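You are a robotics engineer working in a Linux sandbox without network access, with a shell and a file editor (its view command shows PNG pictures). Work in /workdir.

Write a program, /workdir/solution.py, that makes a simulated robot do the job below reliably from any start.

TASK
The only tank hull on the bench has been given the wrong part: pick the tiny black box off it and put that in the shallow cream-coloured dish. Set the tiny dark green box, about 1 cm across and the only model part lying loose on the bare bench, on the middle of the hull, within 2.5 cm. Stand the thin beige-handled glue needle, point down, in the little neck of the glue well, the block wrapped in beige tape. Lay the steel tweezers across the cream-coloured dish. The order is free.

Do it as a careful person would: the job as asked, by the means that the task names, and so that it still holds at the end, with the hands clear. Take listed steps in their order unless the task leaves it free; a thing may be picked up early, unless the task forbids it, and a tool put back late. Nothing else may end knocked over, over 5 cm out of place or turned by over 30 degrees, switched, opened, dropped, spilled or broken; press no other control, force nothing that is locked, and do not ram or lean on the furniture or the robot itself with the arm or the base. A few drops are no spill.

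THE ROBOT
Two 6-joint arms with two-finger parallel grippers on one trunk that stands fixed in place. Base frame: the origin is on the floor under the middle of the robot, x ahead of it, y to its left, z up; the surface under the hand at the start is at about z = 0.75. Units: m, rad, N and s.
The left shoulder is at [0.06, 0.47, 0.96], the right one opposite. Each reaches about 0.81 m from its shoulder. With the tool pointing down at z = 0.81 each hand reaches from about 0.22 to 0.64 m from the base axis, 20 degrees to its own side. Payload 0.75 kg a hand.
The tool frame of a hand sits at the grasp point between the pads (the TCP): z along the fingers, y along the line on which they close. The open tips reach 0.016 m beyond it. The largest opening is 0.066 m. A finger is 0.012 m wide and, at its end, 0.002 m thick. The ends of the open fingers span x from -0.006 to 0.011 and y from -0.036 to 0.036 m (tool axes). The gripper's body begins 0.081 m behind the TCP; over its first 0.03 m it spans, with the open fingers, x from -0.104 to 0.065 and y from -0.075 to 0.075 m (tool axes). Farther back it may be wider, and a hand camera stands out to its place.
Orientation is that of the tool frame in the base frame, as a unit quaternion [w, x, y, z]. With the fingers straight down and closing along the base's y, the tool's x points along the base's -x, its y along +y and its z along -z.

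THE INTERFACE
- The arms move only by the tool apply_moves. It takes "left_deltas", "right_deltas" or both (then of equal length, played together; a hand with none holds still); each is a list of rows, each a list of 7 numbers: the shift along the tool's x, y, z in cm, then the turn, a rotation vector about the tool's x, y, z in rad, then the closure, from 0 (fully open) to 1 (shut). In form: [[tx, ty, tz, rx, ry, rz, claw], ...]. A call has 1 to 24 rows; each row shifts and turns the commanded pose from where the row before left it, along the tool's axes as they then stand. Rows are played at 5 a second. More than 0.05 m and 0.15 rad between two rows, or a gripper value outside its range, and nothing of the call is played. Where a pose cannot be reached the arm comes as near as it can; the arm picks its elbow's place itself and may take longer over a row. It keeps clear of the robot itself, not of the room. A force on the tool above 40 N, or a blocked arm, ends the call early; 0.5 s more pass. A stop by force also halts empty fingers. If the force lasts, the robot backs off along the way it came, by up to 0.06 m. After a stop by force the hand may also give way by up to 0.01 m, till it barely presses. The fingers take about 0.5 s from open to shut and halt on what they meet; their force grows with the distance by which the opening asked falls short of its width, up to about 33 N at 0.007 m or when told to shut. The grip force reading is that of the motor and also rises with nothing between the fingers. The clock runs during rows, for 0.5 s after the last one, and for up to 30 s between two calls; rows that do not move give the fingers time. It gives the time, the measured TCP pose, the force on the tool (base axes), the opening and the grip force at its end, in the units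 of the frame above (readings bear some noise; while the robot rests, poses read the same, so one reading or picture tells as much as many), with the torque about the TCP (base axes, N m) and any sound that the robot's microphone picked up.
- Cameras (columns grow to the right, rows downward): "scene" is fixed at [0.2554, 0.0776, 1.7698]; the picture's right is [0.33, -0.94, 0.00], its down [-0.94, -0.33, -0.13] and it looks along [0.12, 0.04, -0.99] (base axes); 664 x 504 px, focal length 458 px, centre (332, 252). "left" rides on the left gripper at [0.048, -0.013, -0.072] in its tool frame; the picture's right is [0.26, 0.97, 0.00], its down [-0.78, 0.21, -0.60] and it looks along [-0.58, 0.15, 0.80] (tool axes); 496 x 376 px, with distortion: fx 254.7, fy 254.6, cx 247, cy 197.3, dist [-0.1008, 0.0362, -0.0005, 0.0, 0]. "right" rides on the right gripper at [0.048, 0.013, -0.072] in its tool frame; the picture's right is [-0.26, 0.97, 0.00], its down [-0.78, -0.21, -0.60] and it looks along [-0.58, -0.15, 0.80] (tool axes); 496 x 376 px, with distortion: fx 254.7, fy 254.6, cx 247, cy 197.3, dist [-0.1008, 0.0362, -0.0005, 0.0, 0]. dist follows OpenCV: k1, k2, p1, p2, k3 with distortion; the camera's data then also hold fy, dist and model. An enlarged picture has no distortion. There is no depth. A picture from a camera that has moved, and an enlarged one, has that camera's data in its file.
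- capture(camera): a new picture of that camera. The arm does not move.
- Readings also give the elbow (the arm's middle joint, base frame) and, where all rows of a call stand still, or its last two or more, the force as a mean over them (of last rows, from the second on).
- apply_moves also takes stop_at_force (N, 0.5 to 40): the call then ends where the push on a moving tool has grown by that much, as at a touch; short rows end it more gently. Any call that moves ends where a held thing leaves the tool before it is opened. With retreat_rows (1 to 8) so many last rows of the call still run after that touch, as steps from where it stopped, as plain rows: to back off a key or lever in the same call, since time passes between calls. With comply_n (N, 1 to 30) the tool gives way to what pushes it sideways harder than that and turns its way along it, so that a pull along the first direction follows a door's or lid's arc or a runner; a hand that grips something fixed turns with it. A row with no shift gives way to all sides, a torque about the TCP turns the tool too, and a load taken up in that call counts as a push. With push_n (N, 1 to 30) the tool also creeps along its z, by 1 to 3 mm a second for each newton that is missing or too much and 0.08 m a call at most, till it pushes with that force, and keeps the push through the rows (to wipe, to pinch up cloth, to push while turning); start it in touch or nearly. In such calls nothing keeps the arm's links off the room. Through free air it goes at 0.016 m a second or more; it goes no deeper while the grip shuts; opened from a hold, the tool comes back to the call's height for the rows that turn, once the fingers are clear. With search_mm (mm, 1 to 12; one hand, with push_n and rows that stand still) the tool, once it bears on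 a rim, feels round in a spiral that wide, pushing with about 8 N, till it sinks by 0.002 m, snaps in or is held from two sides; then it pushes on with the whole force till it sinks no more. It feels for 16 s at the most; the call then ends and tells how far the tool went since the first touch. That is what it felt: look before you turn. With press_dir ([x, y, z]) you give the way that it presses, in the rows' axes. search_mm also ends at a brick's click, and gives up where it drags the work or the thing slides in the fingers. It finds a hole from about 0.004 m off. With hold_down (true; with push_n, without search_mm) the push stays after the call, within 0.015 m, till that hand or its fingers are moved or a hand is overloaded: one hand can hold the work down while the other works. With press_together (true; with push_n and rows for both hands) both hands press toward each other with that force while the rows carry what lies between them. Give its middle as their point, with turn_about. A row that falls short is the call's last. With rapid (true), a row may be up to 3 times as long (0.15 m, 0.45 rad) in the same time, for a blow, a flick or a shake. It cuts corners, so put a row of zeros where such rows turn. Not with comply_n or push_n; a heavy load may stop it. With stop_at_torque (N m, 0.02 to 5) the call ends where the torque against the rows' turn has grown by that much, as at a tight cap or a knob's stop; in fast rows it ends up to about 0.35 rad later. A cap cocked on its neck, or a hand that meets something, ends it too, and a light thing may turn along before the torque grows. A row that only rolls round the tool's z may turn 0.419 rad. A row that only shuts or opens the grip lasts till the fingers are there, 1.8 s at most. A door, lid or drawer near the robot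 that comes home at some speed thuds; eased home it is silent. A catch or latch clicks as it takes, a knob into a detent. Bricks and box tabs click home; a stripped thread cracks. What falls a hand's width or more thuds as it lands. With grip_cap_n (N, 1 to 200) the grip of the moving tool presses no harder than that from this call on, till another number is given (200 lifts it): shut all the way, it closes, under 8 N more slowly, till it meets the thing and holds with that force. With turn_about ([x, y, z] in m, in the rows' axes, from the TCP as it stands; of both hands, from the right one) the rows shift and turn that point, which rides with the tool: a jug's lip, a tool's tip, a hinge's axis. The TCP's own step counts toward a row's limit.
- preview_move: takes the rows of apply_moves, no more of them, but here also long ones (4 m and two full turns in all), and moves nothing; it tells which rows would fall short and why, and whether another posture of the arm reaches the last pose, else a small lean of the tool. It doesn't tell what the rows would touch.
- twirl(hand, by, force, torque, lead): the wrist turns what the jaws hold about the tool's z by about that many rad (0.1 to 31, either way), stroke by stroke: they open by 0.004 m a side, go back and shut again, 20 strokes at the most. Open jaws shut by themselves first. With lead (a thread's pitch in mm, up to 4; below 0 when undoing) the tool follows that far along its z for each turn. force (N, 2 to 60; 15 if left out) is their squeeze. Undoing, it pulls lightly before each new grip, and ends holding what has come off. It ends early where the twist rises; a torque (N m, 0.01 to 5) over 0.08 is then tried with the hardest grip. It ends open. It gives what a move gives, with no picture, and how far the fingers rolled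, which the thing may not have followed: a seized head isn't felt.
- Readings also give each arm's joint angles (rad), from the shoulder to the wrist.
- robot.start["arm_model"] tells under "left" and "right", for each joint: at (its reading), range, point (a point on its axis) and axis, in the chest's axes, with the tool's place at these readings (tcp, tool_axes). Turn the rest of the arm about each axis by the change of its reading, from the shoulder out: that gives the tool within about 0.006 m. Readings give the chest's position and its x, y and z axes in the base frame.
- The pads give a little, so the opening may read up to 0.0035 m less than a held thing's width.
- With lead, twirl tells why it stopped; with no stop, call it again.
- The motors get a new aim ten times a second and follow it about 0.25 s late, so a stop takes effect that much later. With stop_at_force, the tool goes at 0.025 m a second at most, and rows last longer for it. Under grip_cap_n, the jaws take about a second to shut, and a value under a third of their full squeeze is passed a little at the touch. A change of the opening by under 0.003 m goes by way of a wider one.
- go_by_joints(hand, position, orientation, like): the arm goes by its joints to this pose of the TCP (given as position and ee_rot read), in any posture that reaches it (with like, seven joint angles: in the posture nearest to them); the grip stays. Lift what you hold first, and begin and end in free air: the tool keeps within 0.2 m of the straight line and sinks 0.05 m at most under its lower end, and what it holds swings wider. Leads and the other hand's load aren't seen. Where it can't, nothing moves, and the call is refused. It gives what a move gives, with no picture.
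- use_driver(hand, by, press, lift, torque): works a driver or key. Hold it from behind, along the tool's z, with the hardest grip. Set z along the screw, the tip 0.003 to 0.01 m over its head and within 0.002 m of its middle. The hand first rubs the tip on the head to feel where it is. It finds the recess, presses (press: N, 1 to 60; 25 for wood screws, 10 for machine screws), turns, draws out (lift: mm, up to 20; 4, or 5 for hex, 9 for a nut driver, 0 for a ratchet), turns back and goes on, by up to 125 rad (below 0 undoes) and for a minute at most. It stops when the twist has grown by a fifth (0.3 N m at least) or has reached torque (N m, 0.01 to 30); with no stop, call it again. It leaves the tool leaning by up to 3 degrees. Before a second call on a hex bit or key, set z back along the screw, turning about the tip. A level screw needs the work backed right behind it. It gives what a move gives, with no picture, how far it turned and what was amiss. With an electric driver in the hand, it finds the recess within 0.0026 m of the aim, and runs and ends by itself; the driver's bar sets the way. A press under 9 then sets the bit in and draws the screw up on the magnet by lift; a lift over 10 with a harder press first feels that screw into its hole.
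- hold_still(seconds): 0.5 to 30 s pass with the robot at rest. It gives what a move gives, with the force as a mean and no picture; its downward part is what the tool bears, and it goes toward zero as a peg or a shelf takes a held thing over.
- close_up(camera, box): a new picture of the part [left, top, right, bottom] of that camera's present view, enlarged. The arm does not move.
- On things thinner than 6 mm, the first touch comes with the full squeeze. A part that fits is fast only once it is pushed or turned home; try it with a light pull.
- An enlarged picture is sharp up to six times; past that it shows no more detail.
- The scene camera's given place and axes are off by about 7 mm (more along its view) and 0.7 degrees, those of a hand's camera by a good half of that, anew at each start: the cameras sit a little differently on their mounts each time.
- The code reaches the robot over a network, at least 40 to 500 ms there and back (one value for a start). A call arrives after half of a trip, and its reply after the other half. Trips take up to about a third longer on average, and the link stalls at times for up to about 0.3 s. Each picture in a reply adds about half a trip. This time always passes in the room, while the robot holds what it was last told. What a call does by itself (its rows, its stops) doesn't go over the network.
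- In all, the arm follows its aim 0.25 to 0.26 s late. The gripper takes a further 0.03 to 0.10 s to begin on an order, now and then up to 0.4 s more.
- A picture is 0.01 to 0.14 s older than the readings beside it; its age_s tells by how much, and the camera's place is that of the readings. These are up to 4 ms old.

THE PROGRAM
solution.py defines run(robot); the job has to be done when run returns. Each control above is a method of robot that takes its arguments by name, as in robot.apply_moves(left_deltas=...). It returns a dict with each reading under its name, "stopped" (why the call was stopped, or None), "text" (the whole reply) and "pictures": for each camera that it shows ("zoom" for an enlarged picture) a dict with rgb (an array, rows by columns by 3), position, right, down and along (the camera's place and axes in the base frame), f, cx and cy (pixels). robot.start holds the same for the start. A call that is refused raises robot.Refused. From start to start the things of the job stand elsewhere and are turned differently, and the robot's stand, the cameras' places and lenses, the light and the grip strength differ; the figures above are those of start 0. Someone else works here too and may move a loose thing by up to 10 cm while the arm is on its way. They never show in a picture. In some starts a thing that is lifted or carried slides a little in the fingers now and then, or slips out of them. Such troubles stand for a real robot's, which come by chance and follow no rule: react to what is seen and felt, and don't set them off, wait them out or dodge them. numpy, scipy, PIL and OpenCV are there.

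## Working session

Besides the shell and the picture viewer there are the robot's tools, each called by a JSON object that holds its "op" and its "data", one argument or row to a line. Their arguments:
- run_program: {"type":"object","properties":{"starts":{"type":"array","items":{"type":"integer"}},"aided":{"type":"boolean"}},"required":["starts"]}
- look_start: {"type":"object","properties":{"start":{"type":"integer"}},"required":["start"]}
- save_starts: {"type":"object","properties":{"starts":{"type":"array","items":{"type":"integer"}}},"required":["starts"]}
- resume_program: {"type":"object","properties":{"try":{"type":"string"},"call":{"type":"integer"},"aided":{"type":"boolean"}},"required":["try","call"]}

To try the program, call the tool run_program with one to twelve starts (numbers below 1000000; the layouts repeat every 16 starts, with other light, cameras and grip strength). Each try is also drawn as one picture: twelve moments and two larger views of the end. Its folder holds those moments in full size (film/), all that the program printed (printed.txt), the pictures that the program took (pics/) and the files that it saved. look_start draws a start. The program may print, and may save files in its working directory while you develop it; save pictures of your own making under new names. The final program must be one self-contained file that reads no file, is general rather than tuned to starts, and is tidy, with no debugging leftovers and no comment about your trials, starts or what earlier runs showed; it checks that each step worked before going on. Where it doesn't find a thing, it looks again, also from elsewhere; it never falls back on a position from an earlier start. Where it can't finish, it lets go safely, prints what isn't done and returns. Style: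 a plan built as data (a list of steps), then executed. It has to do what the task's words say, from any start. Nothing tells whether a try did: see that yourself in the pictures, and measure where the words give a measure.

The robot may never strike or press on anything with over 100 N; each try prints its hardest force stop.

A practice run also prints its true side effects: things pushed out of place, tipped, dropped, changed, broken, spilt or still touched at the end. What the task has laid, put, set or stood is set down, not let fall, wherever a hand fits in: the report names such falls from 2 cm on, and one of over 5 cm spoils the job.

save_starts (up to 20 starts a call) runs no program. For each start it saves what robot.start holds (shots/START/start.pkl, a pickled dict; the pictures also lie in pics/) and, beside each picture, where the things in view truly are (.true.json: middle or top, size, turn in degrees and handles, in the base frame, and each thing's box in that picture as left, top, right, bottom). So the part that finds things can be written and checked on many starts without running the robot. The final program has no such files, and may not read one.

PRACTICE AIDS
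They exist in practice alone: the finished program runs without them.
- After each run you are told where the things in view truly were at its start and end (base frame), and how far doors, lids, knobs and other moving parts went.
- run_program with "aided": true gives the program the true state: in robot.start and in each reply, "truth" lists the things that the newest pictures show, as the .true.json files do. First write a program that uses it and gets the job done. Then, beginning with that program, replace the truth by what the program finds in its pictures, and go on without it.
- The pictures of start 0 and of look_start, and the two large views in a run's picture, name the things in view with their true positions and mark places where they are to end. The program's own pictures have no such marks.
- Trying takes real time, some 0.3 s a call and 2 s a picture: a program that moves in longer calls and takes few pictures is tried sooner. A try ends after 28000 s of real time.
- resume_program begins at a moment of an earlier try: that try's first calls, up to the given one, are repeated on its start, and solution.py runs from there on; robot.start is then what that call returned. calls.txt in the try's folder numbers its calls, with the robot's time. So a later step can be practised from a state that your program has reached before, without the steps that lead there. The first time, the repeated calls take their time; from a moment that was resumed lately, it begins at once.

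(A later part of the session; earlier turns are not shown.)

```bash
cd /workdir && sed -n 480,930p solution.py
```

```text
class Grid:
    """A flat rectangle of the room as an image: its x is up, its y is left. It lies level unless given other axes."""

    def __init__(self, low, high, step, axes=np.eye(3)):
        self.corner, self.step, self.axes = np.array(high[:2], float), step, axes
        self.shape = tuple(np.round((self.corner - low[:2]) / step).astype(int))

    @classmethod
    def around(cls, point, radius, step, axes=np.eye(3)):
        return cls(point[:2] - radius, point[:2] + radius, step, axes)

    def world(self, pixels, z=BENCH):
        flat = self.corner - np.asarray(pixels, float)[..., ::-1] * self.step
        return np.concatenate([flat, np.zeros(flat.shape[:-1] + (1,)) + z], -1)

    def pixel(self, points):
        return ((self.corner - np.asarray(points)[..., :2]) / self.step)[..., ::-1]

    def points(self, z=BENCH):
        return self.world(np.dstack(np.mgrid[:self.shape[0], :self.shape[1]][::-1]), z)

    def draw(self, camera, image, z):
        """The camera's image laid onto the level z, and which part of that it shows."""
        where = camera.project(self.points(z) @ self.axes).astype(np.float32)
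        return (cv2.remap(image, where, None, cv2.INTER_LINEAR, borderMode=cv2.BORDER_REPLICATE),
                cv2.remap(camera.usable.astype(np.uint8), where, None, cv2.INTER_NEAREST) > 0)


WORK_LOW, WORK_HIGH = np.array([0.17, -0.16]), np.array([0.80, 0.53])


def expose_like(tile, whole):
    """Undo the exposure that a close-up chose for itself."""
    pixels = np.dstack(np.mgrid[4:tile.rgb.shape[0]:8, 4:tile.rgb.shape[1]:8][::-1])
    there = whole.project(tile.p + tile.ray(pixels)).astype(np.float32)
    ratio = (cv2.remap(whole.rgb, there, None, cv2.INTER_LINEAR) + 1.0) / (tile.rgb[4::8, 4::8] + 1.0)
    tile.rgb = tile.rgb * np.median(ratio, axis=(0, 1)).astype(np.float32)
    return tile


def scene_tiles(robot, whole, low, high, detail=0.0006):
    """Close-ups by the scene camera that together cover this part of the bench."""
    rows, columns = whole.rgb.shape[:2]
    wanted = whole.project(Grid(low, high, 0.01).points().reshape(-1, 3))
    wanted = wanted[(wanted >= 0).all(1) & (wanted < (columns, rows)).all(1)]
    if not len(wanted):
        return []
    size = np.array([columns, rows]) * float(np.clip(detail * whole.focal[0] / (whole.p[2] - BENCH), 1 / 6, 1))
    first, last = wanted.min(0) - 2, wanted.max(0) + 2
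    counts = np.ceil((last - first) / (size - 4)).astype(int)
    corners = [np.linspace(a, b - s, n) if n > 1 else [(a + b - s) / 2]
               for a, b, s, n in zip(first, last, size, counts)]
    tiles = []
    for corner in itertools.product(*corners):
        corner = np.clip(corner, 0, (columns, rows) - size)
        if ((wanted >= corner) & (wanted <= corner + size)).all(1).any():
            box = [int(v) for v in (*corner, *(corner + size))]
            tiles.append(expose_like(Camera(robot.close_up(camera="scene", box=box)["pictures"]["zoom"]), whole))
    return tiles


def blur(image, sigma):
    return cv2.GaussianBlur(image, (0, 0), sigma)


def disc(radius):
    return cv2.getStructuringElement(cv2.MORPH_ELLIPSE, (2 * int(round(radius)) + 1,) * 2)


def square(width):
    return np.ones((2 * int(width / 2) + 1,) * 2, np.uint8)


def grow(mask, radius):
    return cv2.dilate(mask.astype(np.uint8), disc(radius)) > 0


def shrink(mask, radius):
    return cv2.erode(mask.astype(np.uint8), disc(radius)) > 0


def tones(rgb):
    """Lightness, yellowness and redness, as logarithms so that exposure and cast only shift them."""
    r, g, b = np.moveaxis(np.log(rgb.astype(np.float32) + 4), -1, 0)
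    return np.dstack([(r + g + b) / 3, (r + g) / 2 - b, r - g])


def bench_tone(camera):
    """The tone of the bare bench: the bulk of the light pixels that are least yellow."""
    image, seen = Grid(WORK_LOW, WORK_HIGH, 0.004).draw(camera, camera.rgb, BENCH)
    pixels = tones(image if seen.sum() > 300 else camera.rgb)[seen if seen.sum() > 300 else camera.usable]
    pixels = pixels[pixels[:, 0] > np.percentile(pixels[:, 0], 85) - 0.45]
    return np.median(pixels[pixels[:, 1] < np.percentile(pixels[:, 1], 15) + 0.06], axis=0)


class Sheet:
    """A picture and its close-ups, laid onto one level and seen from above; the bare bench has tone zero."""

    def __init__(self, grid, z, cameras):
        self.grid, self.z, self.eye = grid, z, cameras[0].p
        self.tone = np.zeros(grid.shape + (3,), np.float32)
        self.seen = np.zeros(grid.shape, bool)
        bare = bench_tone(cameras[0])
        middle = grid.world(np.array(grid.shape[::-1]) / 2, z) @ grid.axes
        for camera in cameras:
            image = tones(camera.rgb) - bare
            fineness = grid.step * camera.focal[0] / np.linalg.norm(camera.p - middle)
            if fineness > 1.3:
                image = blur(image, 0.45 * fineness)
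            drawn, seen = grid.draw(camera, image, z)
            self.tone[seen] = drawn[seen]
            self.seen |= seen
        self.light, self.yellow, self.red = (np.ascontiguousarray(self.tone[..., k]) for k in range(3))

    def px(self, length):
        return length / self.grid.step

    def smooth(self, image, length):
        return blur(image, max(0.5, self.px(length)))

    def darker(self, width):
        """How much darker than their surroundings the things under this width are."""
        return cv2.morphologyEx(self.light, cv2.MORPH_BLACKHAT, square(self.px(width)))

    def near(self, point, radius):
        return np.linalg.norm(self.grid.points()[..., :2] - point[:2], axis=-1) < radius

    def sample(self, image, points):
        """The image at these rows of points; not a number where the sheet shows nothing."""
        where = self.grid.pixel(points).astype(np.float32)
        return cv2.remap(np.where(self.seen, image, np.nan).astype(np.float32), where, None, cv2.INTER_LINEAR,
                         borderMode=cv2.BORDER_CONSTANT, borderValue=np.nan)


# ---------------------------------------------------------------- finding things

def ramp(values, none, full):
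    return np.clip((values - none) / (full - none), 0.0, 1.0)


def share(samples, allowed=0.3):
    """The mean of each row of samples; unseen ones beyond the allowed part count as zero."""
    seen = np.isfinite(samples).sum(1)
    return np.nansum(samples, 1) / np.maximum(seen, (1 - allowed) * samples.shape[1])


def patch(us, vs):
    """Pattern points in millimetres: u along a thing, v across it."""
    return np.array(list(itertools.product(np.atleast_1d(us), np.atleast_1d(vs)))) / 1000


def ring(radius, count=24):
    angles = np.arange(count) * 2 * np.pi / count
    return np.stack([np.cos(angles), np.sin(angles)], -1) * radius / 1000


def search(sheet, score, where, spacing, turns=1, period=np.pi, least=0.5, most=1):
    """Places and turns at which a pattern scores best. `score` is given a way to sample images under it."""
    def rate(poses):
        def probe(image, pattern):
            cos, sin = np.cos(poses[:, 2:]), np.sin(poses[:, 2:])
            u, v = pattern.T
            x, y = poses[:, :1] + u * cos - v * sin, poses[:, 1:2] + u * sin + v * cos
            return sheet.sample(image, np.stack([x, y], -1))

        return np.nan_to_num(score(probe))

    stride = max(1, int(round(sheet.px(spacing))))
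    spots = sheet.grid.world(np.argwhere((where & sheet.seen)[::stride, ::stride])[:, ::-1] * stride)[:, :2]
    if not len(spots):
        return []
    poses = np.array([(*spot, angle) for spot in spots for angle in np.arange(turns) * period / turns])
    scores = np.concatenate([rate(poses[k:k + 30000]) for k in range(0, len(poses), 30000)])
    nudges = np.array(list(itertools.product(range(-2, 3), range(-2, 3), range(-2, 3) if turns > 1 else [0])))
    found = []
    for _ in range(most + 3):
        pose = poses[np.argmax(scores)]
        if scores.max() < 0.4 * least:
            break
        turned = np.cos((poses[:, 2] - pose[2]) * 2 * np.pi / period) < 0
        scores[(np.linalg.norm(poses[:, :2] - pose[:2], axis=1) < 4 * spacing) & ~turned] = 0
        for scale in (0.5, 0.5, 0.25, 0.12):
            trials = pose + nudges * scale * np.array([spacing, spacing, period / turns])
            rated = rate(trials)
            pose = trials[rated > rated.max() - 0.004].mean(0)
        found.append(Thing(at=at_height(pose, sheet.z), angle=pose[2], score=float(rated.max())))
    kept = []
    for thing in sorted(found, key=lambda t: -t.score):
        if thing.score >= least and all(apart(thing.at, other.at) > 4 * spacing for other in kept):
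            kept.append(thing)
    return kept[:most]


def best(things):
    return things[0] if things else None


def sheet_of(pictures, z, step, around=None, radius=None):
    return Sheet(Grid(WORK_LOW, WORK_HIGH, step) if around is None else Grid.around(around, radius, step), z, pictures)


DECK, RIM, DISH_FLOOR, WELL_TOP, NECK_TOP, LID_TOP = (BENCH + h for h in (0.013, 0.013, 0.0015, 0.026, 0.039, 0.131))
DISH_RADIUS, BOX_HEIGHT, TWEEZERS_HALF = 0.0475, 0.003, 0.07
HANDLE_HALF, HANDLE_RADIUS, WIRE = 0.012, 0.002, 0.044


def greenness(sheet, length):
    return sheet.smooth(sheet.yellow - 2 * sheet.red, length)


def find_hull(pictures, around=None, radius=None):
    """A dull green deck between two dark tracks."""
    sheet = sheet_of(pictures, DECK, 0.001, around, radius)
    dark = ramp(sheet.light, -0.45, -0.75)
    deck = dark * ramp(greenness(sheet, 0.0012), 0.09, 0.19)
    along = np.linspace(-40, 40, 9)

    def score(probe):
        body = np.minimum(share(probe(deck, patch(along, [-12, -6, 6, 12]))),
                          share(probe(dark - deck, patch(along, [-18, -16.5, 16.5, 18]))) + 0.2)
        ends = share(np.c_[probe(dark, patch([-48, -45, 45, 48], [-16, 0, 16])),
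                           probe(1 - dark, patch([-58, -53, 53, 58], [-16, 0, 16]))], 0.5)
        return body * ends * (0.5 + 0.5 * share(probe(1 - dark, patch(along, [-32, 32])), 0.5))

    return best(search(sheet, score, sheet.smooth(deck, 0.005) > 0.5, 0.004, 18, least=0.45))


def find_dish(pictures, around=None, radius=None):
    """A cream disc with nothing of that colour just outside it."""
    sheet = sheet_of(pictures, RIM, 0.001, around, radius)
    cream = ramp(sheet.smooth(sheet.yellow, 0.0007), 0.12, 0.27)
    inside, outside = (np.concatenate([ring(r, 32) for r in radii]) for radii in ((38, 43, 46), (49, 52, 57)))

    def score(probe):
        return share(probe(cream, inside), 0.45) * share(probe(1 - cream, outside), 0.45)

    return best(search(sheet, score, sheet.smooth(cream, 0.03) > 0.25, 0.005, least=0.68))


def find_boxes(pictures, colour, level, around=None, radius=None):
    """Tiny boxes of this colour lying at that level, those on the barest ground first."""
    step = 0.0005 if radius is None else max(0.0002, radius / 300)
    sheet = sheet_of(pictures, level + 0.7 * BOX_HEIGHT, step, around, radius)
    light, green = sheet.smooth(sheet.light, 0.0003), greenness(sheet, 0.0004)
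    if colour == "green" and level == DECK:
        likeness = 6 * sheet.smooth(sheet.yellow, 0.0004)
    else:
        likeness = -np.maximum(light, -1.7) + (2 if colour == "green" else -2) * green
    raised = cv2.morphologyEx((likeness * sheet.seen).astype(np.float32), cv2.MORPH_TOPHAT, square(sheet.px(0.011)))
    peak = cv2.dilate(sheet.smooth(raised, 0.001), square(sheet.px(0.008)))
    blobs = grow(shrink(raised > np.maximum(0.58 * peak, 0.25), sheet.px(0.0007)), sheet.px(0.0007))
    bare = ((light > -0.6) & (abs(sheet.yellow) < 0.12)).astype(np.float32)
    boxes = []
    for contour in cv2.findContours(blobs.astype(np.uint8), cv2.RETR_LIST, cv2.CHAIN_APPROX_NONE)[0]:
        corners = sheet.grid.world(cv2.boxPoints(cv2.minAreaRect(contour)), level)
        short, long = sorted(np.diff(corners[:3], axis=0), key=np.linalg.norm)
        width, length = (np.linalg.norm(side) + sheet.grid.step for side in (short, long))
        filled = cv2.contourArea(contour) * sheet.grid.step ** 2 / (np.linalg.norm(np.cross(short, long)) + 1e-12)
        if not (0.0062 < length < 0.0115 and 0.0025 < width < min(0.008, length / 1.1) and filled > 0.7):
            continue
        at = corners.mean(0)
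        shade, tint = (np.median(sheet.sample(image, at[:2] + ring(1)[None])) for image in (light, green))
        whole = np.isfinite(sheet.sample(light, at[:2] + ring(5.5)[None])).all()
        if whole and ((tint > 0.31 and shade < -0.85) if colour == "green" else (tint < 0.14 and shade < -1.2)):
            ground = share(sheet.sample(bare, at[:2] + np.r_[ring(9), ring(14), ring(20), ring(28)][None]), 0.6)[0]
            boxes.append(Thing(at=at, angle=bearing(long), score=ground))
    return sorted(boxes, key=lambda box: -box.score)


def on_deck(box, hull):
    offset = turn(-hull.angle * UP) @ (box.at - hull.at)
    return abs(offset[0]) < 0.04 and abs(offset[1]) < 0.0125


def find_tweezers(pictures, around, radius, level, least, within=9.0):
    """A narrow V, darker than the bench and greyer than the dish; its angle points from the hinge to the tips."""
    sheet = sheet_of(pictures, level + 0.003, 0.001, around, radius)
    ground = np.minimum(cv2.morphologyEx(sheet.yellow, cv2.MORPH_CLOSE, square(sheet.px(0.012))), 0.36)
    on_bench = ramp(sheet.darker(0.016), 0.05, 0.22) * (abs(sheet.smooth(sheet.red, 0.001)) < 0.1)
    thin = np.where(ground > 0.25, ramp(ground - sheet.yellow, 0.05, 0.15), on_bench).astype(np.float32)
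    plain = 1 - np.maximum(thin, ramp(sheet.light, -0.7, -1.0) * (ground < 0.25))
    along = np.linspace(-66, 66, 20)
    spread = np.interp(along, [-70, -45, 0, 70], [0, 0.8, 3.3, 6.8])

    def blades(extra):
        return np.stack([np.r_[along, along], np.r_[spread + extra, -spread - extra]], -1) / 1000

    near = np.maximum(thin, 0.8 * cv2.dilate(thin, disc(2)))

    def score(probe):
        ends = share(np.c_[probe(near, patch(-68, 0)), probe(near, patch(67, [-6.5, 6.5])),
                           probe(1 - thin, patch([-74, -80], 0)), probe(1 - thin, patch([74, 80], [-7, 7]))], 0.6)
        return share(probe(near, blades(0))) * share(probe(plain, np.r_[blades(8), blades(12)])) * (0.7 + 0.3 * ends)

    where = (near > 0.5) & (sheet.smooth(plain, 0.015) > 0.45) & (sheet.smooth(thin, 0.003) > 0.2)
    if around is not None:
        where &= sheet.near(around, within)
    return best(search(sheet, score, where, 0.003, 90, 2 * np.pi, least=least))


def find_needle(pictures, around=None, radius=None, hull=None):
    """A beige handle with a fine wire; it is placed by its handle, and its angle points to the tip."""
    sheet = sheet_of(pictures, BENCH + HANDLE_RADIUS, 0.0005, around, radius)
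    yellow = sheet.smooth(sheet.yellow, 0.0005)
    beige = ramp(yellow, 0.3, 0.48) * ramp(sheet.smooth(sheet.red, 0.0005), -0.02, 0.04)
    # Beside the dark hull, the handle stands out only by its colour and the wire is lost.
    dark = (sheet.light < -0.6) & (beige < 0.5) & (sheet.near(hull.at, 0.065) if hull else False)
    bulky = grow(shrink(dark, sheet.px(0.004)), sheet.px(0.0075))
    yellower = cv2.morphologyEx(yellow, cv2.MORPH_TOPHAT, square(sheet.px(0.009)))
    by_colour = grow(bulky, sheet.px(0.004)) * ramp(yellower, 0.15, 0.3)
    handle = beige * np.maximum(ramp(sheet.darker(0.009), 0.08, 0.22), by_colour)
    wire = ramp(sheet.darker(0.003), 0.04, 0.14) * ~bulky
    near = np.maximum(np.maximum(wire, 0.8 * cv2.dilate(wire, disc(3))), 0.88 * bulky).astype(np.float32)
    clear = 1 - np.maximum(wire, handle)
    along = np.linspace(15, 52, 12)

    def score(probe):
        grip = share(probe(handle, patch(np.linspace(-11, 11, 9), [-1, 0, 1])))
        ends = share(probe(1 - handle, patch([-15, -13, 13, 15], [-1.3, 1.3])))
        sides = share(probe(clear, np.r_[patch(along, [-3.5, 3.5]), patch([-9, -3, 3, 9], [-5, 5])]))
        return grip * share(probe(near, patch(along, 0)), 0.5) * sides * (0.6 + 0.4 * ends)

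    least = 0.8 if around is None else 0.65
    return best(search(sheet, score, sheet.smooth(handle, 0.0015) > 0.5, 0.0015, 120, 2 * np.pi, least=least))


def find_upright_needle(pictures, around, radius, wire):
    """A needle hanging point down with this much wire in sight: the rays to both ends of that stretch of wire."""
    eye = pictures[0].p
    toward = unit(at_height(eye - around, 0.0))
    axes = np.array([UP, np.cross(toward, UP), toward])
    middle = axes @ around
    sheet = Sheet(Grid.around(middle, radius + 0.05, 0.0004, axes), middle[2], pictures)
    handle = ramp(sheet.smooth(sheet.yellow, 0.0004), 0.4, 0.6) * ramp(sheet.light, -0.35, -0.55)
    light = sheet.smooth(sheet.light, 0.0002)
    left, right = light - np.roll(light, 3, axis=1), light - np.roll(light, -3, axis=1)
    ridge = ramp(np.minimum(abs(left), abs(right)) * (left * right > 0), 0.03, 0.2)
    near = np.maximum(ridge, 0.8 * cv2.dilate(ridge, disc(2)))
    along = np.linspace(2, 1000 * wire, 24)

    def score(probe):
        grip = share(probe(handle, np.r_[patch([-1, -2, -3, -4], [-1, 0, 1]), patch([-8, -12, -16], 0)]))
        end = share(probe(1 - handle, np.r_[patch([1, 2, 3], [-1.2, 1.2]), patch([-1.5, -3], [-3.2, 3.2])]))
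        return grip * end * (0.2 + 0.8 * share(probe(near, patch(along, 0))))

    where = (sheet.smooth(handle, 0.0008) > 0.4) & sheet.near(middle, radius)
    found = search(sheet, score, where, 0.0012, 180, 2 * np.pi, least=0.35, most=3)
    needle = best([thing for thing in found if np.cos(thing.angle) < -0.5])
    if needle:
        needle.eye = eye
        needle.rays = [unit((needle.at + length * heading(needle.angle)) @ axes - eye) for length in (0.0, wire)]
    return needle


def find_neck(pictures, around=None, radius=None):
    """A pale ring round a darker hole, with beige tape all about it."""
    sheet = sheet_of(pictures, NECK_TOP, 0.0006 if radius is None else max(0.0002, radius / 300), around, radius)
    light, yellow = sheet.smooth(sheet.light, 0.0002), sheet.smooth(sheet.yellow, 0.0005)
    grey, beige = ramp(yellow, 0.3, 0.15), ramp(yellow, 0.2, 0.35)

    def score(probe):
        rim = probe(light, ring(5.8))
        step = share(ramp(rim - probe(light, ring(4.4)), 0.0, 0.3) + ramp(rim - probe(light, ring(3.0)), 0.0, 0.3)) / 2
        return step * share(probe(grey, ring(5.8))) * share(probe(beige, np.r_[ring(15), ring(19)]), 0.5)

    where = (sheet.smooth(grey, 0.002) > 0.5) & (sheet.smooth(beige, 0.012) > 0.45)
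    return best(search(sheet, score, where, 0.0012, least=0.45))


def well_direction(pictures, neck):
    """Which way the well's long side runs; its tape is a little greener than that on the bench."""
    sheet = sheet_of(pictures, WELL_TOP, 0.001, neck.at, 0.07)
    yellow = sheet.smooth(sheet.yellow, 0.001)
    hue, beige = sheet.smooth(sheet.red, 0.001) / np.maximum(yellow, 0.2), yellow > 0.3
    alike = beige * ramp(hue - np.median(hue[beige & sheet.near(neck.at, 0.02)]), 0.045, 0.015)
    ends = patch(np.r_[-52:-26:2, 28:54:2], np.arange(-18, 19, 2))
    angles = np.radians(np.arange(0, 180, 5))
    turned = np.array([neck.at[:2] + ends @ turn(-angle * UP)[:2, :2] for angle in angles])
    return angles[np.argmax(share(sheet.sample(alike, turned)))]


def find_lids(pictures):
    """The plain pale tops of the bottles, which are what stands tallest here."""
    sheet = sheet_of(pictures, LID_TOP, 0.001)
    warm = ramp(sheet.smooth(sheet.yellow + sheet.red, 0.001), 0.02, 0.06)
    pale = ramp(sheet.light, -0.1, 0.02) * warm * (sheet.red < 0.1)

    def score(probe):
        step = probe(sheet.light, ring(11.5)) - probe(sheet.light, ring(16.5))
        return share(probe(pale, np.r_[ring(5), ring(12)])) * share(ramp(step, 0.0, 0.08))

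    return search(sheet, score, sheet.smooth(pale, 0.005) > 0.6, 0.003, least=0.8, most=4)


# ---------------------------------------------------------------- calibration

MARK_GRID = Grid(WORK_LOW, WORK_HIGH, 0.001)
MARK_WEIGHTS = np.float32([1.0, 2.5, 2.5])
# Likely sizes of the errors: an arm's joints, its camera's place and turn; the scene camera's place and turn.
ARM_SPREADS = np.r_[[0.02] * 3, [0.04] * 3, [0.004] * 3, [0.007] * 3]
SCENE_SPREADS = np.r_[0.007, 0.007, 0.012, [0.01] * 3]


def landmarks(sheet):
    """Pixels of the bench's map with enough pattern round them to be found again."""
    pattern = sheet.tone * MARK_WEIGHTS
    strength = sum(cv2.cornerMinEigenVal(blur(pattern[..., k], 0.8), 9, 3) for k in range(3))
    grain = np.median(strength[sheet.seen])
    busy = blur((sheet.light < -0.3).astype(np.float32), 30) > 0.5
    strength[~shrink(sheet.seen, 12) | busy] = 0
    strength[:25] = strength[-25:] = strength[:, :25] = strength[:, -25:] = 0
    peaks = np.argwhere((strength == cv2.dilate(strength, disc(6))) & (strength > 2.5 * grain))[:, ::-1]
    return peaks[np.argsort(-strength[peaks[:, 1], peaks[:, 0]])[:450]]


def rough_shift(chart, view):
    """How far a hand picture has to slide over the map to fit it as a whole."""
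    def small(sheet):
        pattern = np.clip(sheet.tone, -1.0, [0.0, 1.0, 1.0]).astype(np.float32) * MARK_WEIGHTS
        return cv2.resize(pattern, None, fx=0.25, fy=0.25, interpolation=cv2.INTER_AREA)

    reach = 20
    near = view.seen & (np.linalg.norm(view.grid.points() - view.eye, axis=-1) < 1.5 * (view.eye[2] - BENCH))
    weight = cv2.resize(near.astype(np.float32), None, fx=0.25, fy=0.25, interpolation=cv2.INTER_AREA)
    padded = cv2.copyMakeBorder(small(chart), *[reach] * 4, cv2.BORDER_CONSTANT, value=0)
    fit = np.nan_to_num(cv2.matchTemplate(padded, small(view), cv2.TM_CCOEFF_NORMED, mask=weight), posinf=0)
    column, row = cv2.minMaxLoc(fit)[3]
    return -0.004 * np.array([row - reach, column - reach, 0.0])


def find_marks(chart, marks, camera, reach, half=8):
    """Which landmarks this hand picture shows, and at which pixels."""
    view = Sheet(MARK_GRID, BENCH, [camera])
    wanted, shown = chart.tone * MARK_WEIGHTS, view.tone * MARK_WEIGHTS
    whole = cv2.erode(view.seen.astype(np.uint8), np.ones((2 * half + 1,) * 2, np.uint8)) > 0
    near = np.linalg.norm(MARK_GRID.world(marks) - camera.p, axis=1) < 2.2 * (camera.p[2] - BENCH)
    found, places = [], []
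    for index in np.flatnonzero(near & whole[marks[:, 1], marks[:, 0]]):
        u, v = marks[index]
        span = half + reach
        fit = cv2.matchTemplate(shown[v - span:v + span + 1, u - span:u + span + 1],
                                wanted[v - half:v + half + 1, u - half:u + half + 1], cv2.TM_CCOEFF_NORMED)
        fit[~whole[v - reach:v + reach + 1, u - reach:u + reach + 1]] = -1
        _, peak, _, (x, y) = cv2.minMaxLoc(fit)
        if peak > 0.7 and 0 < x < 2 * reach and 0 < y < 2 * reach and fit[y - 1:y + 2, x - 1:x + 2].min() > -1:
            flanks = fit[y, [x - 1, x + 1]], fit[[y - 1, y + 1], x]
            fine = [0.5 * (a - b) / (a - 2 * peak + b - 1e-9) for a, b in flanks]
            found.append(index)
            places.append((u + x - reach + fine[0], v + y - reach + fine[1]))
    return np.array(found, int), camera.project(MARK_GRID.world(np.reshape(places, (-1, 2))))
```

```bash
cd /workdir && sed -n 930,1380p solution.py
```

```text
    return np.array(found, int), camera.project(MARK_GRID.world(np.reshape(places, (-1, 2))))


def adjust(misses, spreads, values, heights, owners, tolerances):
    """Robust least squares over the camera errors (`values`) and the landmarks' heights."""
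    count, rows = len(values), np.arange(2 * len(owners))
    for tolerance in tolerances:
        if tolerance <= 3:
            levels = np.arange(0, 0.042, 0.001)
            squares = [(misses(values, np.full(len(heights), level)) ** 2).sum(1) for level in levels]
            costs = [np.bincount(owners, np.log1p(squared / tolerance ** 2), len(heights)) + (level > 0)
                     for squared, level in zip(squares, levels)]
            heights = levels[np.argmin(costs, axis=0)] * (np.bincount(owners, minlength=len(heights)) > 1)
        miss = misses(values, heights)
        J = np.zeros((len(rows), count + len(heights)))
        for k, step in enumerate(np.diag(spreads) * 1e-3):
            J[:, k] = (misses(values + step, heights) - miss).ravel() / step[k]
        J[rows, count + np.repeat(owners, 2)] = (misses(values, heights + 1e-5) - miss).ravel() / 1e-5
        weight = np.repeat(4 / (1 + (miss ** 2).sum(1) / tolerance ** 2) ** 1.5, 2)
        prior = np.r_[1 / spreads ** 2, 2 / ((0.0005 * tolerance) ** 2 + heights ** 2)]
        step = np.linalg.solve(J.T @ (J * weight[:, None]) + np.diag(prior),
                               -J.T @ (weight * miss.ravel()) - prior * np.r_[values, heights])
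        values, heights = values + step[:count], heights + step[count:]
    return values, heights


def calibrate(arm, scene, views, spreads):
    """Set the arm's errors so that its views fit the map; returns the map's error and how many sightings agree."""
    def fit(values, sightings, tolerances):
        def misses(trial, heights):
            points = scene[0].shifted(trial[12:]).on_level(pixels, BENCH + heights)
            return np.concatenate([arm.true_camera(view, trial[:12]).project(points[found]) - places
                                   for view, (found, places) in zip(views, sightings)])

        owners = np.concatenate([found for found, _ in sightings])
        values, heights = adjust(misses, spreads, values, np.zeros(len(marks)), owners, tolerances)
        return values, int((np.linalg.norm(misses(values, heights), axis=1) < 1.5).sum())

    values, agreeing = np.zeros(len(spreads)), 0
    for rough in (True, False):
        chart = Sheet(MARK_GRID, BENCH, [camera.shifted(values[12:]) for camera in scene])
        marks = landmarks(chart)
        pixels = scene[0].shifted(values[12:]).project(MARK_GRID.world(marks))
        placed = [arm.true_camera(view, values[:12]) for view in views]
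        if rough:
            shifts = [rough_shift(chart, Sheet(MARK_GRID, BENCH, [view])) for view in placed]
            placed = [view.placed(view.p + shift, view.R) for view, shift in zip(placed, shifts)]
        sightings = [find_marks(chart, marks, view, 14 if rough else 8) for view in placed]
        values, agreeing = fit(values, sightings, [40, 20, 10, 5, 3, 2, 1.5] if rough else [5, 3, 2, 1.5, 1, 1, 1])
    arm.errors = values[:12]
    return values[12:], agreeing


# ---------------------------------------------------------------- what is known of the bench

ASIDE = {"left": (np.array([0.2, 0.72, 0.98]), tool_axes(1.06)), "right": (np.array([0.3, -0.5, 1.0]), tool_axes(0.0))}
ASIDE_LOADED = np.array([0.4, 0.56, BENCH + 0.035])
# Views that register a hand's camera: the spot looked at, then facing, pitch and roll in degrees.
TOURS = {
    "left": [((0.46, 0.27), 0, 0, 0), ((0.36, 0.20), -20, -15, 15), ((0.32, 0.13), -90, -30, 0),
             ((0.32, 0.13), -60, -10, -15), ((0.43, 0.17), -90, 0, 0), ((0.38, 0.15), -150, -10, 0),
             ((0.38, 0.15), 45, -10, 10), ((0.38, 0.15), 90, -20, 0), ((0.32, 0.13), 0, -30, 0),
             ((0.36, 0.10), -30, 25, 0), ((0.35, 0.12), -75, 25, 0), ((0.42, 0.22), -100, 0, 25),
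             ((0.40, 0.20), -45, 0, -25)],
    "right": [((0.34, 0.10), 55, 25, 0), ((0.34, 0.10), 70, 0, 15), ((0.36, 0.12), 85, 20, 0),
              ((0.34, 0.10), 110, 0, -15), ((0.32, 0.10), 110, 25, 0)],
}
SEARCH_SPOTS = [at_height(spot, BENCH) for spot in itertools.product((0.32, 0.46, 0.6), (0.05, 0.19, 0.33))]


def viewpoint(arm, point, R, distance, slant):
    """Where the fingertips go so that the camera sees a point this far off, `slant` from the fingers' direction."""
    sight = unit([-slant, -0.1 * np.sign(arm.mount[0][1]), 1.0])
    return point - R @ (distance * sight + arm.mount[0] - TIP)


class Job:
    """The working arm, the arm that lends its camera, and where things were last seen."""

    def __init__(self, robot):
        self.robot = robot
        self.arm, self.helper = Arm(robot, "left"), Arm(robot, "right")
        self.scene_error = np.zeros(6)
        self.map = self.first_sheet = None
        self.lids = []
        self.seen = {}
        self.fresh = set()
        self.handled = set()
        self.misses = collections.Counter()
        self.grips = []
        self.held = None

    def placed(self, name):
        return name in self.seen and self.seen[name].placed

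    def was_clear(self, point):
        """Whether nothing dark lay near this point when the job began."""
        near = self.first_sheet.seen & self.first_sheet.near(point, 0.008)
        return near.any() and self.first_sheet.light[near].min() > -0.7

    def blocks(self, *without):
        if self.map is None:
            return [TALL_THINGS]
        blocks = [block(lid.at, radius, top) for lid in self.lids for radius, top in ((0.03, 0.868), (0.018, 0.888))]
        for name, thing in self.seen.items():
            if name not in without:
                blocks += SHAPES[name](thing)
        return blocks + self.arm.own_body()

    def load(self):
        return self.held.points if self.held else NO_LOAD

    def go(self, p, R, *without, margin=0.012):
        travel(self.arm, p, R, self.blocks(*without), self.load(), margin)
        self.check_hold()

    def room(self, p, R, gap, *without):
        """How clear of other things the fingers would be at this pose, or the hand's body with a margin."""
        return min(clearance(p + BODY_POINTS @ R.T, self.blocks() + [LOW_THINGS]) - 0.004,
                   clearance(p + np.r_[finger_points(gap), self.load()] @ R.T, self.blocks(*without)))

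    def check_hold(self):
        """Fingers that have lost their hold open on the spot, lest they carry a thing off by an edge."""
        if self.held and (self.arm.opening < 0.0015 or self.arm.squeeze < 1.0):
            name, self.held = self.held.name, None
            self.arm.grip(0.009)
            raise Trouble(f"the fingers do not hold the {name}")

    def rise(self):
        """Lift the hand straight up until it and its load are clear of everything."""
        p, R = self.arm.true_pose()
        points = p + outline(self.arm, self.load()) @ R.T
        blocks = self.blocks() + [LOW_THINGS]
        height = next((h for h in np.arange(0, 0.07, 0.005) if clearance(points + h * UP, blocks) > 0.006), 0.07)
        path = self.arm.line(p + height * UP, R, 0.008, partly=True)
        if height and path:
            self.arm.follow(path)

    def park(self, arm):
        p, R = ASIDE[arm.side]
        if np.linalg.norm(arm.true_pose()[0] - p) > 0.05:
            travel(arm, p, R, self.blocks(), margin=0.03)

    def step_aside(self):
        """Take both hands out of the scene camera's view; a load stays low over the bench."""
        self.rise()
        self.park(self.helper)
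        if self.held:
            facings = [(0.2 * abs(facing), facing) for facing in np.radians(np.arange(-90, 31, 15))]
            pose = choose_pose(self, ASIDE_LOADED, ways(facings, [np.degrees(self.held.pitch)], [0], [self.arm.gap]))
            self.go(pose.at, pose.R)
        else:
            self.park(self.arm)

    def scene(self):
        self.step_aside()
        whole = Camera(self.robot.capture(camera="scene")["pictures"]["scene"])
        tiles = scene_tiles(self.robot, whole, WORK_LOW, WORK_HIGH)
        return [camera.shifted(self.scene_error) for camera in [whole, *tiles]]

    def tour(self, arm):
        views = []
        for spot, *angles in TOURS[arm.side]:
            R = tool_axes(*np.radians(angles))
            places = [viewpoint(arm, at_height(spot, BENCH), R, distance, 0.26 if angles[1] < 20 else 0.1)
                      for distance in np.arange(0.2, 0.5, 0.005)]
            place = min(places, key=lambda p: abs(p[2] - TALL_THINGS.top - 0.035))
            if arm.posture(place, R) is not None:
                travel(arm, place, R, [TALL_THINGS])
                views.append(arm.look())
        return views

    def register(self):
        """Make the scene camera and both arms agree on where things are."""
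        self.scene_error = np.zeros(6)
        scene = self.scene()
        self.scene_error, agreeing = calibrate(self.arm, scene, self.tour(self.arm), np.r_[ARM_SPREADS, SCENE_SPREADS])
        if agreeing < 200:
            raise Trouble("the hand's pictures do not agree with the map")
        self.park(self.arm)
        scene = [camera.shifted(self.scene_error) for camera in scene]
        calibrate(self.helper, scene, self.tour(self.helper), np.r_[ARM_SPREADS, 1e-3 * SCENE_SPREADS])

    def update(self, name, pictures, around=None, radius=None):
        thing = FINDERS[name](self, pictures, around, radius)
        if thing:
            self.seen[name] = thing
            self.fresh.add(name)
        return thing

    def survey(self):
        self.map = self.scene()
        self.first_sheet = self.first_sheet or sheet_of(self.map, BENCH, 0.001)
        lids = find_lids(self.map)
        self.lids = lids if len(lids) >= len(self.lids) else self.lids + lids
        self.fresh = set()
        for name in FINDERS:
            if not (self.held and self.held.name == name):
                self.update(name, self.map)

    def view(self, point, R, distance, slant, radius, skip=0):
        """Look at a point with the hand turned as near to R as there is room for, passing over `skip` such ways."""
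        options = sorted(itertools.product((0, 0.02, 0.05, 0.09), (0, 0.2, -0.2, 0.4, -0.4), (0, 0.2, -0.2, 0.4, -0.4)),
                         key=lambda option: 8 * option[0] + abs(option[1]) + abs(option[2]))
        poses = []
        for farther, pitch, roll in options:
            leaning = R @ turn([roll, pitch, 0])
            p = viewpoint(self.arm, point, leaning, distance + farther, slant)
            points = p + np.r_[finger_points(self.arm.gap), self.load()] @ leaning.T
            clear = points[:, 2].min() > LOW_THINGS.top + 0.005 and self.room(p, leaning, self.arm.gap) > 0.01
            if clear and len(poses) <= skip and self.arm.posture(p, leaning) is not None:
                poses.append((p, leaning))
        if not poses:
            raise Trouble(f"there is no room to look at {np.round(point, 3)}")
        self.go(*poses[-1])
        return self.arm.examine(point, radius)

    def find(self, name):
        """Where the scene camera has not shown a thing, look for it with the hand's camera."""
        if name in self.fresh:
            return
        if not self.held:
            self.arm.grip(FULL_GAP)
        for spot in [self.seen[known].at for known in (name, "dish", "hull") if known in self.seen] + SEARCH_SPOTS:
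            try:
                pictures = self.view(spot, tool_axes(bearing(spot - self.arm.chain.points[0]), 0.1), 0.19, 0.3, 0.07)
            except Trouble:
                continue
            if self.update(name, pictures, spot, 0.11):
                return
        raise Trouble(f"no picture shows the {name}")


def locate_box(colour):
    def locate(job, pictures, around, radius):
        hull, dish = job.seen.get("hull"), job.seen.get("dish")

        def on_hull(box):
            return hull and on_deck(box, hull)

        def in_dish(box):
            return dish and apart(box.at, dish.at) < DISH_RADIUS

        def loose(box):
            return not in_dish(box) and (box.score > 0.9 or job.was_clear(box.at))

        places = [(BENCH, loose)]
        if colour == "black" or "green box" in job.handled:
            places.insert(0, (DECK, on_hull))
        # Only a close look tells the black box from the other parts in the dish.
        if colour == "black" and around is not None:
            places.append((DISH_FLOOR, in_dish))
        for level, belongs in places:
            area = (hull.at, 0.055) if hull and level == DECK and around is None else (around, radius)
            for box in filter(belongs, find_boxes(pictures, colour, level, *area)):
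                if colour == "black":
                    box.placed = belongs is in_dish
                else:
                    box.placed = belongs is on_hull and apart(box.at, hull.at) < 0.018
                return box
        return None

    return locate


def locate_tweezers(job, pictures, around, radius):
    dish = job.seen.get("dish")
    tweezers = dish and find_tweezers(pictures, dish.at, 0.12, RIM, 0.58, DISH_RADIUS)
    if tweezers:
        along, across, _ = abs(turn(-tweezers.angle * UP) @ (tweezers.at - dish.at))
        tweezers.level = RIM
        tweezers.placed = across < 0.025 and along + np.sqrt(DISH_RADIUS ** 2 - across ** 2) < TWEEZERS_HALF - 0.005
        return tweezers
    tweezers = find_tweezers(pictures, around, radius, BENCH, 0.9 if around is None else 0.8)
    if tweezers:
        tweezers.level, tweezers.placed = BENCH, False
    return tweezers


def locate_needle(job, pictures, around, radius):
    needle = find_needle(pictures, around, radius, job.seen.get("hull"))
    if needle:
        needle.standing = needle.placed = False
    return needle


def locate_dish(job, pictures, around, radius):
    """The dish, and the spot in it that is farthest from the parts that lie there."""
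    dish = find_dish(pictures, around, radius)
    if dish:
        sheet = sheet_of(pictures, DISH_FLOOR, 0.001, dish.at, 0.05)
        free = sheet.seen & sheet.near(dish.at, 0.039) & (sheet.darker(0.05) < 0.55)
        space = cv2.distanceTransform(free.astype(np.uint8), cv2.DIST_L2, 5)
        dish.spot = sheet.grid.world(cv2.minMaxLoc(space)[3], DISH_FLOOR)
    return dish


def locate_well(job, pictures, around, radius):
    neck = find_neck(pictures, around, radius)
    if neck:
        neck.angle = well_direction(pictures, neck)
    return neck


FINDERS = {
    "hull": lambda job, *where: find_hull(*where),
    "dish": locate_dish,
    "well": locate_well,
    "black box": locate_box("black"),
    "green box": locate_box("green"),
    "tweezers": locate_tweezers,
    "needle": locate_needle,
}
SHAPES = {
    "hull": lambda hull: [block(hull.at, 0.004, BENCH + 0.018, hull.angle, (0.047, 0.0175))],
    "dish": lambda dish: [block(dish.at, DISH_RADIUS, RIM)],
    "well": lambda neck: [block(neck.at, 0.026, WELL_TOP, neck.angle, (0.032, 0.0)), block(neck.at, 0.008, NECK_TOP)],
    "black box": lambda box: [],
    "green box": lambda box: [],
    "tweezers": lambda t: [block(t.at, 0.007, t.level + 0.009, t.angle, (TWEEZERS_HALF - 0.005, 0.0))],
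    "needle": lambda needle: [block(needle.at, 0.022, NECK_TOP + 0.035)] * needle.standing,
}


# ---------------------------------------------------------------- picking up and setting down

SQUEEZE = 12.0
HOVER = 0.025
PRESS = 0.0015
Way = collections.namedtuple("Way", "cost facing pitch roll gap ahead")


def ways(facings, pitches, rolls, gaps, liked=0.0, shifts=(0.0,)):
    """Ways to hold the hand, from (cost, facing) pairs and from pitches and rolls in degrees.

    A narrower opening than the first, or a shift along the thing, is for tight places and costs more.
    """
    choices = itertools.product(facings, np.radians(pitches), np.radians(rolls), gaps, shifts)
    return [Way(cost + abs(pitch - liked) + 1.5 * abs(roll) + 0.6 * (gap < gaps[0]) + 0.5 * bool(ahead),
                facing, pitch, roll, gap, ahead) for (cost, facing), pitch, roll, gap, ahead in choices]


def choose_pose(job, point, options, *without, offset=np.zeros(3), least=-0.002):
    """The cheapest and roomiest of these ways to bring the tool's `offset` to a point; failed grips cost more."""
    chosen = Thing(cost=np.inf)
    for way in sorted(options):
        if way.cost >= chosen.cost:
            break
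        R = tool_axes(way.facing, way.pitch, way.roll)
        p = point + way.ahead * heading(way.facing) - R @ offset
        if job.arm.wrist(p, R) is None:
            continue
        room = job.room(p, R, way.gap, *without)
        failures = sum(apart(p, grip.at) < 0.002 and abs(R - grip.R).max() < 0.1 for grip in job.grips)
        cost = way.cost + 80 * max(0.0, 0.013 - room) + 300 * max(0.0, 0.003 - room) + 0.3 * failures
        if room < least or cost >= chosen.cost:
            continue
        q = job.arm.posture(p, R)
        if q is not None and job.arm.posture(p + HOVER * UP, R) is not None:
            cost += 2 * max(0.0, 1.05 - q[2]) + 0.05 * abs(q[5])
            if cost < chosen.cost:
                chosen = Thing(at=p, R=R, way=way, cost=cost)
    if chosen.cost == np.inf:
        raise Trouble(f"there is no room for the hand at {np.round(point, 3)}")
    return chosen


def any_facing(step):
    return [(0.0, facing) for facing in np.radians(np.arange(-165, 120, step))]


def fingers_drop(arm, R):
    """How far the lower fingertip hangs below the middle of the two."""
    return -(finger_points(arm.opening) @ R.T)[:, 2].min()


def bear_on(arm, point, R, firmly):
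    """Lower the fingertips until they bear lightly on the surface here; `firmly` doubts a stop that comes early."""
    aim = point + fingers_drop(arm, R) * UP
    arm.move(aim, R, stride=0.003, touching=True)
    stalls = 0
    for _ in range(9):
        height = arm.height()
        arm.push(-PRESS * UP)
        stalls = stalls + 1 if arm.height() > height - PRESS / 3 else 0
        if stalls > firmly * np.clip((arm.height() - aim[2] + 0.0005) // 0.0008, 0, 3):
            break
    if stalls > 1:
        arm.push((stalls - 1) * PRESS * UP)


def touch_down(arm, point, R, firmly):
    for _ in range(3):
        arm.move(point + (fingers_drop(arm, R) + 0.006) * UP, R, within=0.0014, stride=0.008)
        bear_on(arm, point, R, firmly)
        if apart(arm.true_pose()[0], point) < 0.0035:
            break


def skim(arm, level, R):
    """Lower the fingertips to just over this level, so that they can close without rubbing; whether they got there."""
    stalls = 0
    for _ in range(16):
        height = arm.height()
        left = height - fingers_drop(arm, R) - level
        if left < 0.0006 or stalls > 4:
            break
        arm.push(-np.clip(0.6 * left, 0.0006, PRESS) * UP)
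        stalls = stalls + 1 if arm.height() > height - 0.0002 else 0
    return left < 0.0018


def lean_on(arm):
    """Press lightly on the surface, so that the fingertips cannot ride over what they grip."""
    for _ in range(3):
        height = arm.height()
        arm.push(-0.0012 * UP)
        if arm.height() > height - 0.0005:
            break


def lift(job, height):
    p, R = job.arm.true_pose()
    job.arm.move(p + height * UP, R, stride=0.008)
    job.check_hold()


def touch(job, name, pose):
    job.arm.grip(pose.way.gap)
    job.go(pose.at + HOVER * UP, pose.R, name, margin=0.006)
    job.grips.append(pose)
    touch_down(job.arm, pose.at, pose.R, firmly=True)


def close_on(job, name, pose, gaps):
    """Feel for the surface and close just above it, by way of these openings."""
    arm = job.arm
    touch(job, name, pose)
    drop = fingers_drop(arm, pose.R)
    level = arm.height() - drop
    arm.move(at_height(pose.at, level + drop + 0.015), pose.R, stride=0.005)
    arm.move(at_height(pose.at, level + drop + 0.007), pose.R, within=0.0012, stride=0.005)
    arm.move(at_height(pose.at, level + drop + 0.001), pose.R, stride=0.003, touching=True)
    for gap in [gap for gap in gaps if gap < pose.way.gap]:
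        if not skim(arm, level, pose.R):
            arm.grip(arm.opening + 0.008)
            raise Trouble(f"the fingers do not get down beside the {name}")
        if gap == gaps[-1]:
            lean_on(arm)
        arm.grip(gap, grip_cap_n=SQUEEZE)
```

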